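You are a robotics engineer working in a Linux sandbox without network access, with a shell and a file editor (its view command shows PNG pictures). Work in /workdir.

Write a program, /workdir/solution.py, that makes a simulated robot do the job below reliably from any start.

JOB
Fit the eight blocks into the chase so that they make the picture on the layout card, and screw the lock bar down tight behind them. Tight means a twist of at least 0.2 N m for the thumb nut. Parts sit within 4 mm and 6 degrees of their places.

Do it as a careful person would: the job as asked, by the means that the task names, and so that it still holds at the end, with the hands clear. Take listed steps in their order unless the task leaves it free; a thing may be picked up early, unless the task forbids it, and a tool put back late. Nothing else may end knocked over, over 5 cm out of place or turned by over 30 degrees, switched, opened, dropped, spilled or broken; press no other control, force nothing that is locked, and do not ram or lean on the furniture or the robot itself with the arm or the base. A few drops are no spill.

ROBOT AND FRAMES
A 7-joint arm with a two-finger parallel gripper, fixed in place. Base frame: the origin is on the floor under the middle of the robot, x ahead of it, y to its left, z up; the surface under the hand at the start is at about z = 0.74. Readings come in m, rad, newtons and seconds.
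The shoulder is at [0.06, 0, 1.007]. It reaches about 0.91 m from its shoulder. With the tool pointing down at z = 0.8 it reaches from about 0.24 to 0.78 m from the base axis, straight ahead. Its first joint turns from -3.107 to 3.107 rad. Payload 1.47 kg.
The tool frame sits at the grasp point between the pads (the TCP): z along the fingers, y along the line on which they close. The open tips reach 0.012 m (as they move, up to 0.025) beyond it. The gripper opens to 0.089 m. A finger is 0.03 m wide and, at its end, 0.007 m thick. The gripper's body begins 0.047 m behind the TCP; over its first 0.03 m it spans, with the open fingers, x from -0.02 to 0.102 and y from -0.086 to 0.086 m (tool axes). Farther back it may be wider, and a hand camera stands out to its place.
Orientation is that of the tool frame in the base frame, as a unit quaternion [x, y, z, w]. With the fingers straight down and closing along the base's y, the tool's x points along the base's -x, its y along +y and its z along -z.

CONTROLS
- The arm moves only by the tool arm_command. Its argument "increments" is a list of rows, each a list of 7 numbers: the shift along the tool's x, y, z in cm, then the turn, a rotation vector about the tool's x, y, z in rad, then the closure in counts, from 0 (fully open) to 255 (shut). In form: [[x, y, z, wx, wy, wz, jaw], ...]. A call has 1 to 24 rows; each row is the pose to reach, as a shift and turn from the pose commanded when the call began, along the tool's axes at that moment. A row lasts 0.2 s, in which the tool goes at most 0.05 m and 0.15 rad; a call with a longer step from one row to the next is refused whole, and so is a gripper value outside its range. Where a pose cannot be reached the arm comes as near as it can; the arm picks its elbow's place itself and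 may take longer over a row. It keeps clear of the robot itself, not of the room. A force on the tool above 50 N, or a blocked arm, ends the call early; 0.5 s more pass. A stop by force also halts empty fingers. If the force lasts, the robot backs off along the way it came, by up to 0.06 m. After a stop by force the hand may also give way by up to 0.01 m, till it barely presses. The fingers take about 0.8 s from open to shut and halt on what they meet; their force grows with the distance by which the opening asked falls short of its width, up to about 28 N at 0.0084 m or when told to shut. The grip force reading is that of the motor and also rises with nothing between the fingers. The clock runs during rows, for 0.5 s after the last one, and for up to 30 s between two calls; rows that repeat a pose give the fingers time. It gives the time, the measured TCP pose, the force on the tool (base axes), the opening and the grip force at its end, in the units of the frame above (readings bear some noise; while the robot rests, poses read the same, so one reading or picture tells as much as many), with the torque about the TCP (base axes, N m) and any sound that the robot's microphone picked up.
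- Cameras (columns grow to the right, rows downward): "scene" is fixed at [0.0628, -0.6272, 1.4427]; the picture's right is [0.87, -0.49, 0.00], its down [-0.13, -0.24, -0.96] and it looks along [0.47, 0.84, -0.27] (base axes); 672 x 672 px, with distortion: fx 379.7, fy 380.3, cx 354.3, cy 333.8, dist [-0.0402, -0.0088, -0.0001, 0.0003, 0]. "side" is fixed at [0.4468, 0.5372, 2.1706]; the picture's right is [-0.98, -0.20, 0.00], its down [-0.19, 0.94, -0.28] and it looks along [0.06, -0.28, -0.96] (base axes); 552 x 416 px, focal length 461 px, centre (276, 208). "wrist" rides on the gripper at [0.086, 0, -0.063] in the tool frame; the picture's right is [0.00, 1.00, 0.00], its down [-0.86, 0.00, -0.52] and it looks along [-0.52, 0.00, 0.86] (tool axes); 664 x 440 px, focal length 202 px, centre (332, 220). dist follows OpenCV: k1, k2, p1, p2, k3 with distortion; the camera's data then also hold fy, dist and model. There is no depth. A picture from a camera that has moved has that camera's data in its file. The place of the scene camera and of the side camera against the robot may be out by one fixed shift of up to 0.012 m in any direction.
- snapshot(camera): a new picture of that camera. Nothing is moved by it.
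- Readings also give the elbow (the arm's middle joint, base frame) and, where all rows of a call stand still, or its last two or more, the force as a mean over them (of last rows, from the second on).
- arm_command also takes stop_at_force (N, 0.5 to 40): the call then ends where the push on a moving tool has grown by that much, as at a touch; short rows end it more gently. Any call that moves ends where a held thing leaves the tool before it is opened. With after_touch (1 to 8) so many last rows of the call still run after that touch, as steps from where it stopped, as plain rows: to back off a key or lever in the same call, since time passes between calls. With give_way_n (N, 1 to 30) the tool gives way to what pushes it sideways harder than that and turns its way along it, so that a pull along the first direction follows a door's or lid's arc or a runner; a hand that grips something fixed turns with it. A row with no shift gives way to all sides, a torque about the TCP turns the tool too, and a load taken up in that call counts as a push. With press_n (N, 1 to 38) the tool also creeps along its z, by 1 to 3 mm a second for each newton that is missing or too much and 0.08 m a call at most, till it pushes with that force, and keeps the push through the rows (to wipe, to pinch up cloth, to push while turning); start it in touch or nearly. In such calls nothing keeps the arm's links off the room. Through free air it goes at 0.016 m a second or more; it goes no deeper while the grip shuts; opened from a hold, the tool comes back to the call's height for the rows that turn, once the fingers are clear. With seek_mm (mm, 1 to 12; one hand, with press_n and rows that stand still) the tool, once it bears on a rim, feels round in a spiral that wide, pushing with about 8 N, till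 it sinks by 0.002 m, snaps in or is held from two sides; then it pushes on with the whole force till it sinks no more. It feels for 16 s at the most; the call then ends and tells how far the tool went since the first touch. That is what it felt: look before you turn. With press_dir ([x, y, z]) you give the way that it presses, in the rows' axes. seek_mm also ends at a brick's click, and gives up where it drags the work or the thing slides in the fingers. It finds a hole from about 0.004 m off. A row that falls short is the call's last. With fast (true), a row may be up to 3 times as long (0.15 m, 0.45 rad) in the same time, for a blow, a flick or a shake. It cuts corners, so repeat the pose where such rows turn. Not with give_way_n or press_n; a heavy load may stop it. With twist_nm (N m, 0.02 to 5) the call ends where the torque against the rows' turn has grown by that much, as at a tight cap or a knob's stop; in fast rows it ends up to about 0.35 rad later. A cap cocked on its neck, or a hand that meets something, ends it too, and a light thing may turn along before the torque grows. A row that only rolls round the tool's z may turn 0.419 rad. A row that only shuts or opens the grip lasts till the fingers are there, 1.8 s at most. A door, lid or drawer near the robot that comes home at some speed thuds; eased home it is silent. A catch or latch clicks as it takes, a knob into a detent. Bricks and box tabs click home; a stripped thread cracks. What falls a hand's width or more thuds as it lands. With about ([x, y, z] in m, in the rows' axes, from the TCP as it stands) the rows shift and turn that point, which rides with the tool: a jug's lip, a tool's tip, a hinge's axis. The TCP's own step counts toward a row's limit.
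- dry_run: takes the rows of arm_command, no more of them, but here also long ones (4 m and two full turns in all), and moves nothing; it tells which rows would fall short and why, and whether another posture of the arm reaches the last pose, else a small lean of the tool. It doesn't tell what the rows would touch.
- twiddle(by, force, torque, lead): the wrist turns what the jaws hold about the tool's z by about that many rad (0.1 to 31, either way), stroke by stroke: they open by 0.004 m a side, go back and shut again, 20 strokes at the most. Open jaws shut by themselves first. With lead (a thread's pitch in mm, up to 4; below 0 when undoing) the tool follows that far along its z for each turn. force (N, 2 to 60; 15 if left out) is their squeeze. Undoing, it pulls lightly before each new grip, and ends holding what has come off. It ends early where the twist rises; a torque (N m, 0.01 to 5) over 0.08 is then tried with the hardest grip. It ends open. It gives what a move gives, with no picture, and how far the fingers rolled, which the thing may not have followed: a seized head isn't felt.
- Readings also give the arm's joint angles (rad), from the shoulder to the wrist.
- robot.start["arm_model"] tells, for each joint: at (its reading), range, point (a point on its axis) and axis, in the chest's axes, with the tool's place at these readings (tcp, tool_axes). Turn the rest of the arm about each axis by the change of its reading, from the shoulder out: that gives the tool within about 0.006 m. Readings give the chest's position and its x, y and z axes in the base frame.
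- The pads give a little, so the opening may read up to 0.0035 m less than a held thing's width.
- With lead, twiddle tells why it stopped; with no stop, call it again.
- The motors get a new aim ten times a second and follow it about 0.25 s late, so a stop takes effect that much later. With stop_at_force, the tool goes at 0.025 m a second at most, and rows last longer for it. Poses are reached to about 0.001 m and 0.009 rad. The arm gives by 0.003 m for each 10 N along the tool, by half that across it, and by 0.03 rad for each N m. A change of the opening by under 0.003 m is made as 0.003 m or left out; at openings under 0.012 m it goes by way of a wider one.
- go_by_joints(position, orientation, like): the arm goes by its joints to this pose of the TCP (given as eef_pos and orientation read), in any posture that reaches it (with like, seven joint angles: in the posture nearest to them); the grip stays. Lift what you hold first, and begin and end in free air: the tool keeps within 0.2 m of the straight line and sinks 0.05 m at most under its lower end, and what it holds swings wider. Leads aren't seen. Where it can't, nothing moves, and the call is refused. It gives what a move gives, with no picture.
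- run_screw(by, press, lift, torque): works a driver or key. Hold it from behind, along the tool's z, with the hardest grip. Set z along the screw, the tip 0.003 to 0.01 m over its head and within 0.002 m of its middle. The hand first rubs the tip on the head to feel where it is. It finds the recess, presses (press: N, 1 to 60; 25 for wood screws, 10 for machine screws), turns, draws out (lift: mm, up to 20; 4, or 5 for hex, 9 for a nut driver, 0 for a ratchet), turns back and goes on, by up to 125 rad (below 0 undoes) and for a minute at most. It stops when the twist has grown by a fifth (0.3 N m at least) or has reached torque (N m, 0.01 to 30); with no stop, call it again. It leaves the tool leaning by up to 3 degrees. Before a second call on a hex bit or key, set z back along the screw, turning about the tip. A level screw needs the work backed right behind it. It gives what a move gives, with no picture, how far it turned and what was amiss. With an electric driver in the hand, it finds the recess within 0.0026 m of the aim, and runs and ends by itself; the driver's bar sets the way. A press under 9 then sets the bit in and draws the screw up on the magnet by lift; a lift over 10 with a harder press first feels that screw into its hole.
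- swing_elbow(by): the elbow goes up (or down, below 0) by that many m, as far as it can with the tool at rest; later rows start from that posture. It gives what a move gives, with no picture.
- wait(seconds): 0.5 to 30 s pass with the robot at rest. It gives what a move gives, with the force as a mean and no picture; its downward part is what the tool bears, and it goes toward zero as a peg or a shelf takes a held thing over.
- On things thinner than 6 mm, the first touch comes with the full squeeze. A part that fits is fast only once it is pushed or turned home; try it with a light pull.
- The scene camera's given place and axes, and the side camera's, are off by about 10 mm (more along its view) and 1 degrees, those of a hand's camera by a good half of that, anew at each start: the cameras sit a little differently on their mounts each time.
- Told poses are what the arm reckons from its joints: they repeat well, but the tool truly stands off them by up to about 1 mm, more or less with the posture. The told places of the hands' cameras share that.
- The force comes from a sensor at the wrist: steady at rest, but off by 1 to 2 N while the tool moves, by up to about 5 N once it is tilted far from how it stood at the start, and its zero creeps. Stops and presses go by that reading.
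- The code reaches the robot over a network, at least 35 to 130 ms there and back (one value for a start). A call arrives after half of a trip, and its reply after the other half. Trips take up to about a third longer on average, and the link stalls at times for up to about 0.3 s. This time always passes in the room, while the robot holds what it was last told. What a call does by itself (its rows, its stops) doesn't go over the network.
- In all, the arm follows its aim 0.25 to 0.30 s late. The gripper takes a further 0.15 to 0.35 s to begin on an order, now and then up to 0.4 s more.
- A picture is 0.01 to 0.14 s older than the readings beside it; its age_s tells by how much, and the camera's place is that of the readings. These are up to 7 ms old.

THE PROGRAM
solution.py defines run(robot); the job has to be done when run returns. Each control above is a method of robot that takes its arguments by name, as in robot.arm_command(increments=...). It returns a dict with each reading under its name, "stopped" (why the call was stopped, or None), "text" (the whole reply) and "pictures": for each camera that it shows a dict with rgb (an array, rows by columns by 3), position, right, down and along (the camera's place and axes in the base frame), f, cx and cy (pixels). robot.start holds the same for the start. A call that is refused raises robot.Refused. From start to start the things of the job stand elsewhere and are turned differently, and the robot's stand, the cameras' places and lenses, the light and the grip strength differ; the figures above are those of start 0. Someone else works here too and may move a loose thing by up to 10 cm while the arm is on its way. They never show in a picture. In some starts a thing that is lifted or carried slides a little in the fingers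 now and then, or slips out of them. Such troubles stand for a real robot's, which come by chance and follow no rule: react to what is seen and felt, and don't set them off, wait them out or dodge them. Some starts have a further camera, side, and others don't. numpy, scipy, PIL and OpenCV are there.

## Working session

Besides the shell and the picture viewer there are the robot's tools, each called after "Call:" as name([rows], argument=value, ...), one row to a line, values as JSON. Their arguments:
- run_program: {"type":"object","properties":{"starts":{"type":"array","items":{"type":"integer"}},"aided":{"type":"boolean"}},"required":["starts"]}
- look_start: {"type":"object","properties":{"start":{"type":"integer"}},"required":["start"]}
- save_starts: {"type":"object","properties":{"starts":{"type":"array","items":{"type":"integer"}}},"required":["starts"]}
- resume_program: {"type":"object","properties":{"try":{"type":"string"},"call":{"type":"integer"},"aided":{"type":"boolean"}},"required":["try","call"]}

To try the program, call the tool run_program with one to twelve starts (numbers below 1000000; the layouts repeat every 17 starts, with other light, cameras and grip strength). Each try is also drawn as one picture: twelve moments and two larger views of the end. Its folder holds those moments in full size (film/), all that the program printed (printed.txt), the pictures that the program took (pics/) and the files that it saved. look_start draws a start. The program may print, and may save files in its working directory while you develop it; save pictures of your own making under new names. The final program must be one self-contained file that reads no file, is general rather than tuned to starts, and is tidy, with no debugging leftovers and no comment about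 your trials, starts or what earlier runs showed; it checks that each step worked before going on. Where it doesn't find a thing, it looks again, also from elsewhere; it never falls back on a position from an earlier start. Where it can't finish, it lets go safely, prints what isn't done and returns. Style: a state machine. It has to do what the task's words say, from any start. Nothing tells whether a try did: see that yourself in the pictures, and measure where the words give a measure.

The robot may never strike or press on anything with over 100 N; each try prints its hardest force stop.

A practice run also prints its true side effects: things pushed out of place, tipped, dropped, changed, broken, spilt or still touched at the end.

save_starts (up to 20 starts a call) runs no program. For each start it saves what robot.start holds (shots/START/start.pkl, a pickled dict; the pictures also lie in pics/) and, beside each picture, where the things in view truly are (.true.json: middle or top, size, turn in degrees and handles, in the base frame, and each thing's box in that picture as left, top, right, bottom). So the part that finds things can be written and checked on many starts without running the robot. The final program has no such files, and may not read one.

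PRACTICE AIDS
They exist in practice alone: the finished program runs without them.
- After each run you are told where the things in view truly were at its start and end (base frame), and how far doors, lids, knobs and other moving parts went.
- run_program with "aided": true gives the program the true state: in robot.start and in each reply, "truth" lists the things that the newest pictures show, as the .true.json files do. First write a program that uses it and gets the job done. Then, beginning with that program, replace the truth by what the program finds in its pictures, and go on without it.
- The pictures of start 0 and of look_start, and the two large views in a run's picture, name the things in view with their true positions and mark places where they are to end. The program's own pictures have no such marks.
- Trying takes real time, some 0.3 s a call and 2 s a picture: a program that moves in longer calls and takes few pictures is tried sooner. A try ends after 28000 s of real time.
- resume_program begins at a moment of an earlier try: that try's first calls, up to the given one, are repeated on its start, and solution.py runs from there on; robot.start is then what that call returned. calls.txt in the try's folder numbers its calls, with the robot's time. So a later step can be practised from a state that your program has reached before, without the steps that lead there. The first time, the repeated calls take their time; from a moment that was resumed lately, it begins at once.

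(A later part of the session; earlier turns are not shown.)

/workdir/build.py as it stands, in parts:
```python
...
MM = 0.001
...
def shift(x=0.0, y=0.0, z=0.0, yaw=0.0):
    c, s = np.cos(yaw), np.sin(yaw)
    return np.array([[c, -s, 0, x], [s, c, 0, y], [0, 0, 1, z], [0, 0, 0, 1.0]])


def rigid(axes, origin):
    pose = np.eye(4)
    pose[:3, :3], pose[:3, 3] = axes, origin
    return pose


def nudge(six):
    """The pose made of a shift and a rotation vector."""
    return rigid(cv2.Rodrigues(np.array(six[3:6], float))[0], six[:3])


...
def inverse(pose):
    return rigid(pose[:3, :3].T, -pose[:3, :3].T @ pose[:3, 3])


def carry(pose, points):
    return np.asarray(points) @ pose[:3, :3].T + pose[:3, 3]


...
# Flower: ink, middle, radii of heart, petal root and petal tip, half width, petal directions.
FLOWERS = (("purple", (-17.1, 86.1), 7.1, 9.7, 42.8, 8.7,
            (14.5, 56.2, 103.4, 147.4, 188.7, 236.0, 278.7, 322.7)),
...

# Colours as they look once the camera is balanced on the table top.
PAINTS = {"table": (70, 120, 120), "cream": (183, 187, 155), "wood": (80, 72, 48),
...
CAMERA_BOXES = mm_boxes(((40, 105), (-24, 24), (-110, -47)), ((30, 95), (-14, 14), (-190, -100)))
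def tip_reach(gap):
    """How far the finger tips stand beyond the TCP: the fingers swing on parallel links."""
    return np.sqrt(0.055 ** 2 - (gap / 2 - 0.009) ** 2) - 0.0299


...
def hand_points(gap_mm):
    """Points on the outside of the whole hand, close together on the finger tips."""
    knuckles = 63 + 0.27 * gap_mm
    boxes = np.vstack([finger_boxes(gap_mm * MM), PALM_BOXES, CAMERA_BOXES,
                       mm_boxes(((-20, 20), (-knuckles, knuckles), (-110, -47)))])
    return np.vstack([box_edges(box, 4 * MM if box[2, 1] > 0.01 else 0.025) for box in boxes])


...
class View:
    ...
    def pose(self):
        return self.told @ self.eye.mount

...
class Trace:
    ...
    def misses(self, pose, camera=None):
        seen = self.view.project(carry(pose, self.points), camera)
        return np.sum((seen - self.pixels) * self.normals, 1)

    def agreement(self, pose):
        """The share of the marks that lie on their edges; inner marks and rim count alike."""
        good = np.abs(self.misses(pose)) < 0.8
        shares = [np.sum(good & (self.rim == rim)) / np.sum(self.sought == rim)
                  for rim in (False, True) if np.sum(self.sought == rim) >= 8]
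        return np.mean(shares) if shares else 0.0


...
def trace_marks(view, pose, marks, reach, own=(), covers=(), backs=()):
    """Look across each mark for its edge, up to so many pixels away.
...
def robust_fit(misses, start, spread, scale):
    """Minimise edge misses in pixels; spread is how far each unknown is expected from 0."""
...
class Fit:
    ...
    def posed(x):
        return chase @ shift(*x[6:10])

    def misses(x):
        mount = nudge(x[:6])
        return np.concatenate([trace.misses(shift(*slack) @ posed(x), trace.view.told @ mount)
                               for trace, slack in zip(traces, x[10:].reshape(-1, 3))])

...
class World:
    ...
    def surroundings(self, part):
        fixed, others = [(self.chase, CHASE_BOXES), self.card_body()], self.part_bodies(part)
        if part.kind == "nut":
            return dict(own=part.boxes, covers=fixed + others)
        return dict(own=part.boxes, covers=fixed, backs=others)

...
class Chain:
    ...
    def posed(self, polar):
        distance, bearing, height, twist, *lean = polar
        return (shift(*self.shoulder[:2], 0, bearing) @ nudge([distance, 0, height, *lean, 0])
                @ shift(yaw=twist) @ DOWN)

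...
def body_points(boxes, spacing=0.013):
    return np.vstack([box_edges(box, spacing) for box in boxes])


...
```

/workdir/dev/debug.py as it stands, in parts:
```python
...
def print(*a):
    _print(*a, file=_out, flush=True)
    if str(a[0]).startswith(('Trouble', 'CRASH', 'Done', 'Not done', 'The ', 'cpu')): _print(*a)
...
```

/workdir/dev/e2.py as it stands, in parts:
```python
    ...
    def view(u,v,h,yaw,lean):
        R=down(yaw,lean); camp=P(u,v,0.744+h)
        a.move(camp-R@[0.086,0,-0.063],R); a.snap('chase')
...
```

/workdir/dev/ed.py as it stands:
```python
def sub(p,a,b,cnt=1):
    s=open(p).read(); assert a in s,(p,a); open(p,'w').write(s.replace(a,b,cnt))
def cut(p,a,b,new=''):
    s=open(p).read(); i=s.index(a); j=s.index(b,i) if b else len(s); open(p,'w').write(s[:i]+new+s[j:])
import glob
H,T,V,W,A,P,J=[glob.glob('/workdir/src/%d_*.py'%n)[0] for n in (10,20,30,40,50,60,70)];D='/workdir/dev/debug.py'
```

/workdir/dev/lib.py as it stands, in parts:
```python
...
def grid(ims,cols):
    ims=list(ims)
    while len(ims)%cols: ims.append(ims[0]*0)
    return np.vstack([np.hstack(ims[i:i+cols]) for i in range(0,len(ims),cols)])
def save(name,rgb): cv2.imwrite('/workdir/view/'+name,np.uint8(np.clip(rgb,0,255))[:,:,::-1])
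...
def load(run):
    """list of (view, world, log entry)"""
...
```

```bash
cd /workdir/dev && python3 - <<'E'
from ed import *
cut(T,'FLOWERS = (','# Colours as they look','''FLOWERS = (("purple", (-16.9, 86.0), 7.2, 9.6, 42.5, 8.7,
            (13.8, 56.3, 103.2, 147.6, 189.1, 235.9, 279.1, 322.9)),
           ("pink", (46, 112), 3.4, 4.6, 16.9, 5.1, (26.8, 103.3, 174.9, 243.2, 317.5)),
           ("blue", (-45, 18), 2.9, 4.3, 15.7, 3.8, (2.0, 57.5, 123.1, 179.9, 241.3, 299.7)))
DOTS = (("blue", (20, 123), 3.5), ("orange", (-57, 45), 3.5), ("pink", (55, 32), 4.5))
LEAVES = (((-34.9, 33.4), (-6.5, 32.4), 5.6), ((-20.1, 7.5), (2.3, 14.7), 4.4),
          ((13.2, 8.4), (56.9, 14.2), 8.2), ((25.0, 41.7), (45.5, 22.6), 5.4),
          ((39.1, 62.1), (60.5, 73.8), 4.7))
STEMS = (((12.7, 2.1), (-1.5, 28.4), (-7.4, 46.0)),
         ((2.7, 25.2), (19.4, 39.3), (35.8, 61.6), (45.5, 95.2)))
PETAL = ((0, 0.06), (0.25, 0.56), (0.5, 0.95), (0.68, 0.99), (0.82, 0.8), (0.93, 0.52), (1, 0.13))
LEAF = ((0, 0.17), (0.15, 0.71), (0.32, 0.93), (0.5, 1), (0.68, 0.94), (0.85, 0.64), (1, 0.14))

''')
sub(V,"""        good = np.abs(self.misses(pose)) < 0.8
""","""        distance = np.linalg.norm(carry(pose, self.points) - self.view.pose[:3, 3], axis=1)
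        good = np.abs(self.misses(pose)) < 0.55 + 0.4 * MM * self.view.focal / distance
""")
E
cat > t7.py <<'E'
import lib
from lib import *
def hf(v,p,before,marks,bloat=0,sz=3*MM):
    pivot=shift(z=tip_reach(v.l['width'])-5*MM);posed=lambda x:v.tool@pivot@nudge(x)@inverse(pivot)@before
    x=np.zeros(7)
    for reach in (4,2,1.5):
        t=trace_marks(v,posed(x),marks,reach,**v.w.surroundings(p));top=t.rim&(t.points[:,2]>.01)
        x=robust_fit(lambda y:t.misses(posed(y))+y[6]*top,x,(2*MM,.1*MM,sz,.003,.02,.003,bloat+1e-6),.5*reach)
    return np.r_[x[[0,2]]*1e3,x[4]*57.3]
np.set_printoptions(precision=1,floatmode='fixed',sign=' ')
for run in sorted(glob.glob('/workdir/runs/016_*'))[:7]:
    V=load(os.path.basename(run))
    for a,v in zip(V,V[1:]):
      if v.tag=='bring' and a.tag=='grasp':
        p=v.part;h=v.l['hold']
        print(run[-2:],p.name[:6],hf(a,p,h,p.marks),'|',hf(v,p,h,p.marks),hf(v,p,h,p.marks,1),hf(v,p,h,p.marks[~p.marks['rim']]))
E
python3 t7.py
```

```text
18 short  [ 0.9 -0.8  0.3] | [ 0.1 -0.2 -0.6] [ 0.0 -0.2 -0.4] [ 0.5 -0.6 -0.0]
18 small  [ 0.1 -0.2  0.2] | [-0.9  0.9 -0.4] [-1.0  1.1 -0.2] [ 0.4 -0.2  0.3]
18 corner [ 0.5 -0.4 -0.1] | [-0.8  1.3 -0.5] [-0.9  1.5 -0.4] [ 0.1  0.5  0.1]
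18 corner [ 0.3 -0.2  0.2] | [-0.9  1.0 -0.6] [-0.9  1.0 -0.7] [ 0.2  0.1  0.3]
18 long b [ 0.1 -0.1  0.2] | [-0.8  0.3  0.1] [-0.7  0.3  0.0] [-0.3 -0.0  0.4]
18 branch [ 0.1 -0.1 -0.2] | [-0.1  0.3 -0.3] [-0.2  0.3 -0.2] [ 0.2  0.1 -0.1]
18 zigzag [ 0.6 -0.3 -0.2] | [-0.3  0.5 -0.6] [-0.2  0.5 -0.7] [ 0.8 -0.4 -0.3]
18 large  [ 0.3 -0.0  0.3] | [-0.6  0.6 -0.7] [-0.7  0.7 -0.6] [ 0.2 -0.1  0.0]
18 hook b [ 0.7 -0.3 -0.2] | [ 0.0  0.4 -0.7] [-0.1  0.5 -0.7] [ 0.6 -0.0 -0.2]
19 short  [-0.3  0.3 -0.3] | [-0.3 -0.1 -0.3] [-0.4 -0.1 -0.4] [ 0.8 -1.1  0.1]
19 small  [ 0.1  0.1  0.2] | [ 0.9  2.5  0.0] [ 0.8  2.6  0.1] [ 1.0  2.4  0.3]
19 corner [ 0.4 -0.5 -0.3] | [-0.5  0.4 -0.0] [-0.2 -0.1 -0.4] [-0.7  0.1 -0.8]
19 long b [ 0.5 -0.3  0.2] | [ 0.4  0.1  0.1] [ 0.4  0.1 -0.3] [ 0.7 -0.1 -0.1]
19 branch [-0.0 -0.0 -0.1] | [-0.7  0.1 -0.0] [-0.6  0.0 -0.1] [-0.7  0.1 -0.1]
19 zigzag [ 0.6 -0.4  0.0] | [-0.2 -0.1 -0.1] [-0.2 -0.2 -0.2] [-0.1 -0.2 -0.3]
21 short  [ 0.5 -0.4 -0.0] | [-0.1  0.0 -0.3] [-0.1 -0.0 -0.4] [-0.4  0.3 -0.2]
21 small  [ 0.0  0.2  0.0] | [-0.7  0.8 -0.5] [-0.7  0.8 -0.5] [ 0.1  0.1 -0.3]
21 corner [ 0.8 -0.7 -0.2] | [ 0.2  1.4 -2.3] [ 0.1  1.5 -2.2] [ 0.7  1.1 -1.8]
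21 long b [ 0.3 -0.2  0.2] | [-0.3 -0.2 -0.5] [-0.3 -0.2 -0.7] [-0.1 -0.4 -0.4]
21 branch [-0.3  0.2  0.1] | [-0.5  1.7  4.0] [-0.5  1.6  3.9] [-0.6  1.7  3.9]
21 zigzag [ 0.3 -0.2 -0.1] | [-0.8  0.4 -0.4] [-0.8  0.4 -0.4] [ 0.4 -0.6  0.0]
21 large  [ 0.7 -0.4  0.5] | [-0.6  1.6  3.5] [-0.5  1.5  3.5] [ 0.1  1.0  3.8]
21 hook b [ 0.6 -0.6  0.2] | [-0.4  0.1 -0.2] [-0.4 -0.1 -0.2] [ 0.3 -0.7  0.0]
21 lock b [ 0.2 -0.1  0.1] | [-0.3  1.0 -0.6] [-0.4  1.4 -0.7] [ 0.0  0.6 -0.2]
21 left t [-0.4  0.3  0.8] | [ 0.0  0.4  0.5] [ 0.1  0.3  0.5] [-0.6  0.9  0.3]
21 right  [-0.6  0.6  0.9] | [-0.3 -0.1  0.4] [-0.4  0.0  0.4] [-0.8  0.3  0.2]
25 short  [ 0.7 -0.6  0.2] | [-0.7  0.4  0.0] [-0.7  0.4 -0.1] [ 0.2 -0.3  0.2]
25 small  [ 0.6 -0.6  0.2] | [-1.2  1.0  0.4] [-1.1  0.8  0.2] [ 0.1 -0.2  0.3]
25 corner [ 0.3 -0.2  0.2] | [-0.2  1.0 -0.4] [-0.1  0.9 -0.4] [ 0.8  0.1  0.0]
25 long b [ 0.4 -0.2 -0.0] | [ 1.7 -0.7  1.6] [ 1.7 -0.7  1.5] [ 0.4  0.3  0.2]
25 branch [-0.2  0.1  0.0] | [ 0.0  0.1 -0.1] [ 0.1  0.0 -0.2] [-0.6  0.5 -0.0]
25 zigzag [ 0.5 -0.3 -0.2] | [-0.3  0.6 -0.4] [-0.2  0.6 -0.5] [ 0.0  0.4 -0.4]
25 large  [ 0.4 -0.2  0.4] | [ 0.1  0.2 -0.2] [-0.1  0.3 -0.2] [ 0.7 -0.3  0.3]
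25 hook b [ 0.8 -0.7  0.2] | [-0.1  0.5 -0.2] [ 0.2  0.1 -0.3] [ 0.2  0.0 -0.3]
25 lock b [ 0.1 -0.0  0.0] | [ 0.0  0.1 -0.2] [ 0.0  0.2 -0.2] [ 0.2 -0.0  0.1]
26 short  [ 0.3 -0.3  0.1] | [-0.3  1.7 -0.2] [-0.1  1.4 -0.1] [ 1.2  0.2  0.1]
26 small  [ 0.0  0.2  0.3] | [-0.6  0.6  0.3] [-0.5  0.6  0.3] [ 0.0  0.1  0.3]
27 short  [ 1.1 -0.9 -0.0] | [-0.5 -0.0 -0.6] [-0.5  0.1 -0.5] [ 0.0 -0.3  0.1]
27 small  [ 0.2 -0.0  0.2] | [ 0.9 -0.7 -0.2] [ 0.8 -0.6 -0.1] [ 0.5 -0.3  0.0]
27 corner [ 0.7 -0.4  0.2] | [-0.6  1.0 -0.1] [-0.4  0.7 -0.2] [-0.1  0.5 -0.1]
27 corner [ 0.4 -0.3  0.1] | [-0.4  1.4  1.4] [-0.2  1.3  1.2] [-0.1  1.1  1.3]
30 short  [ 0.6 -0.5 -0.0] | [-0.5  0.2 -0.5] [-0.5  0.2 -0.5] [-0.8  0.5 -0.6]
30 small  [-0.0  0.1  0.1] | [-0.6  0.9 -0.1] [-0.6  0.9 -0.1] [ 0.6 -0.1  0.3]
30 corner [ 0.1 -0.1  0.1] | [ 0.1 -0.1 -0.8] [ 0.1 -0.1 -0.8] [ 1.5 -1.2  0.4]
30 long b [ 0.2 -0.2  0.4] | [ 0.3 -0.4  0.1] [ 0.3 -0.4  0.0] [ 0.4 -0.5  0.2]
30 branch [-0.2  0.2  0.3] | [ 0.0 -0.4  0.4] [ 0.1 -0.7  0.2] [ 0.5 -1.1  0.4]
30 zigzag [ 0.2 -0.1 -0.2] | [-0.3 -0.2 -0.6] [-0.3 -0.3 -0.7] [-0.5 -0.1 -0.8]
30 large  [ 0.5 -0.4  0.4] | [-0.2  0.0 -0.4] [-0.2  0.0 -0.4] [ 1.0 -0.9  0.3]
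30 hook b [ 0.4 -0.1 -0.6] | [-0.1  0.0 -1.0] [-0.1 -0.0 -1.0] [ 0.4 -0.4 -0.4]
30 lock b [ 0.1 -0.1 -0.0] | [ 0.3  0.9 -0.2] [ 0.1  1.3 -0.2] [ 0.3  0.9 -0.1]
30 left t [-0.0 -0.0  0.8] | [ 0.4  0.0  0.3] [ 0.5 -0.2  0.2] [ 0.3 -0.1  0.0]
30 right  [ 0.4 -0.4  0.8] | [ 0.8 -0.0  0.4] [ 1.0 -0.2  0.3] [ 0.4  0.2  0.1]
```

```bash
cd /workdir/dev && cat > t6.py <<'E'
from lib import *
ims=[]
for s in range(0,12):
    im=cv2.imread(f'/workdir/shots/{s}/pics/000_scene.png')[:,:,::-1]
    ims.append(cv2.resize(im,(480,400),interpolation=cv2.INTER_AREA))
save('a.png',grid(ims,4))
s=pickle.load(open('/workdir/shots/0/start.pkl','rb'));print(np.array(s['arm_model']['range']).T, np.array(s['arm_model']['point']).T, s['arm_model']['tcp'])
E
python3 t6.py
```

```text
[[-3.054 -2.025 -3.054 -0.052 -3.054 -1.658 -3.054]
 [ 3.054  2.059  3.054  3.159  3.054  3.107  3.054]] [[0.06  0.06  0.066 0.106 0.369 0.369 0.426]
 [0.    0.    0.005 0.04  0.272 0.272 0.322]
 [0.    0.    0.293 0.291 0.3   0.3   0.203]] [0.4258, 0.3223, 0.0533]
```

View /workdir/view/a.png

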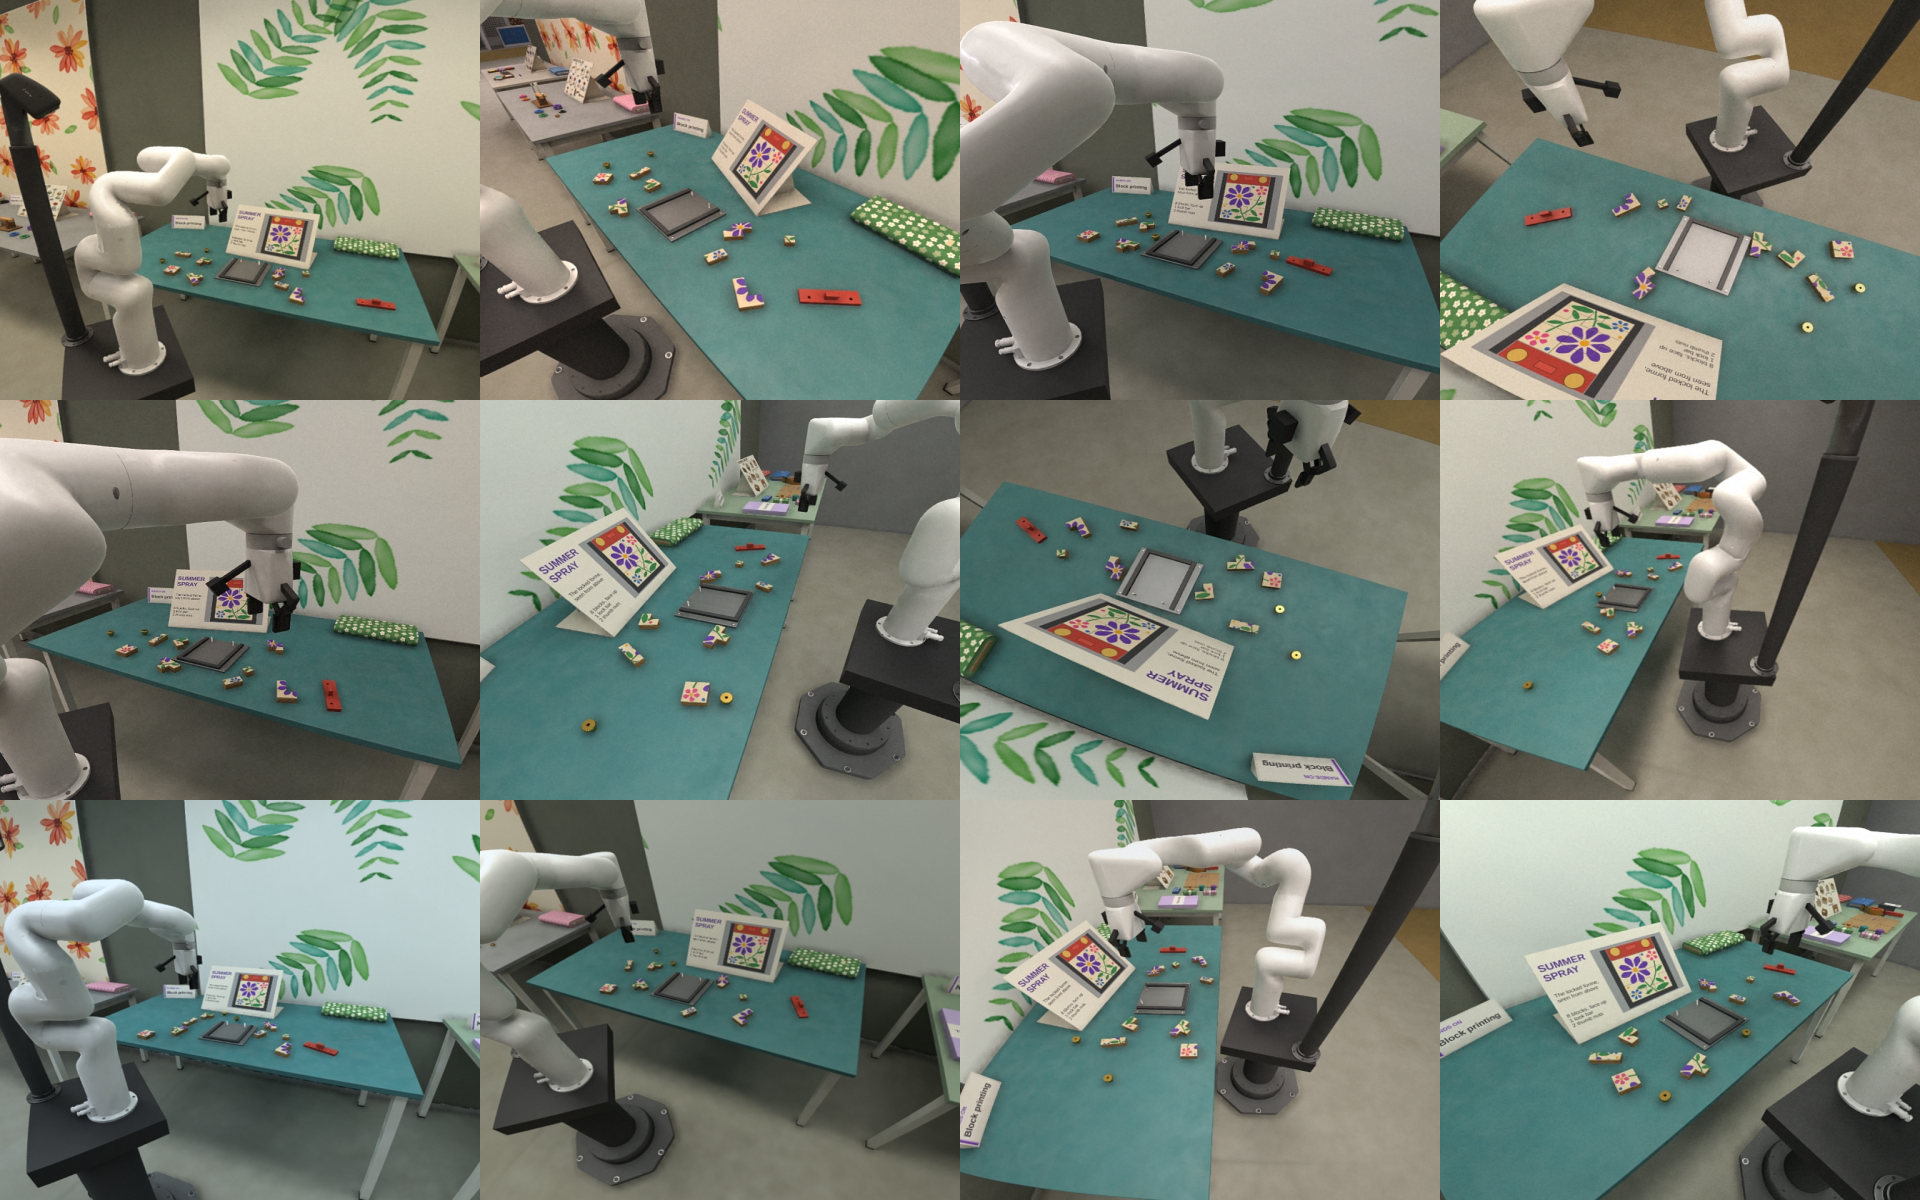

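```bash
cd /workdir/dev && cat > t6.py <<'E'
from lib import *
ims=[]
for s in (2,3,4,6,10,1):
    st=pickle.load(open(f'/workdir/shots/{s}/start.pkl','rb'));p=st['pictures']['scene'];print(s,list(st['pictures']))
    T=rigid(Rotation.from_quat(st['orientation']).as_matrix(),st['eef_pos'])
    def pr(P):
        L=(P-p['position'])@np.stack([p['right'],p['down'],p['along']],1)
        return cv2.projectPoints(L,np.zeros(3),np.zeros(3),np.array([[p['f'],0,p['cx']],[0,p.get('fy',p['f']),p['cy']],[0,0,1.]]),np.array(p.get('dist',[0]*5),float))[0][:,0]
    u=pr(carry(T,hand_points(88)));c=pr(carry(T,np.array([[0,0,-.1]])))[0];h=np.abs(u-c).max()*.9;k=250/h
    im=cv2.warpAffine(np.uint8(p['rgb']),np.float32([[k,0,250-c[0]*k],[0,k,250-c[1]*k]]),(500,500),flags=cv2.INTER_CUBIC)
    for q in pr(carry(T,body_points(CAMERA_BOXES))): cv2.circle(im,tuple(np.int32((q-c)*k+250)),1,(255,0,0),-1)
    ims.append(im)
save('a.png',grid(ims,3))
E
python3 t6.py
```

```text
2 ['scene', 'wrist', 'side']
3 ['scene', 'wrist', 'side']
4 ['scene', 'wrist', 'side']
6 ['scene', 'wrist', 'side']
10 ['scene', 'wrist', 'side']
1 ['scene', 'wrist', 'side']
```

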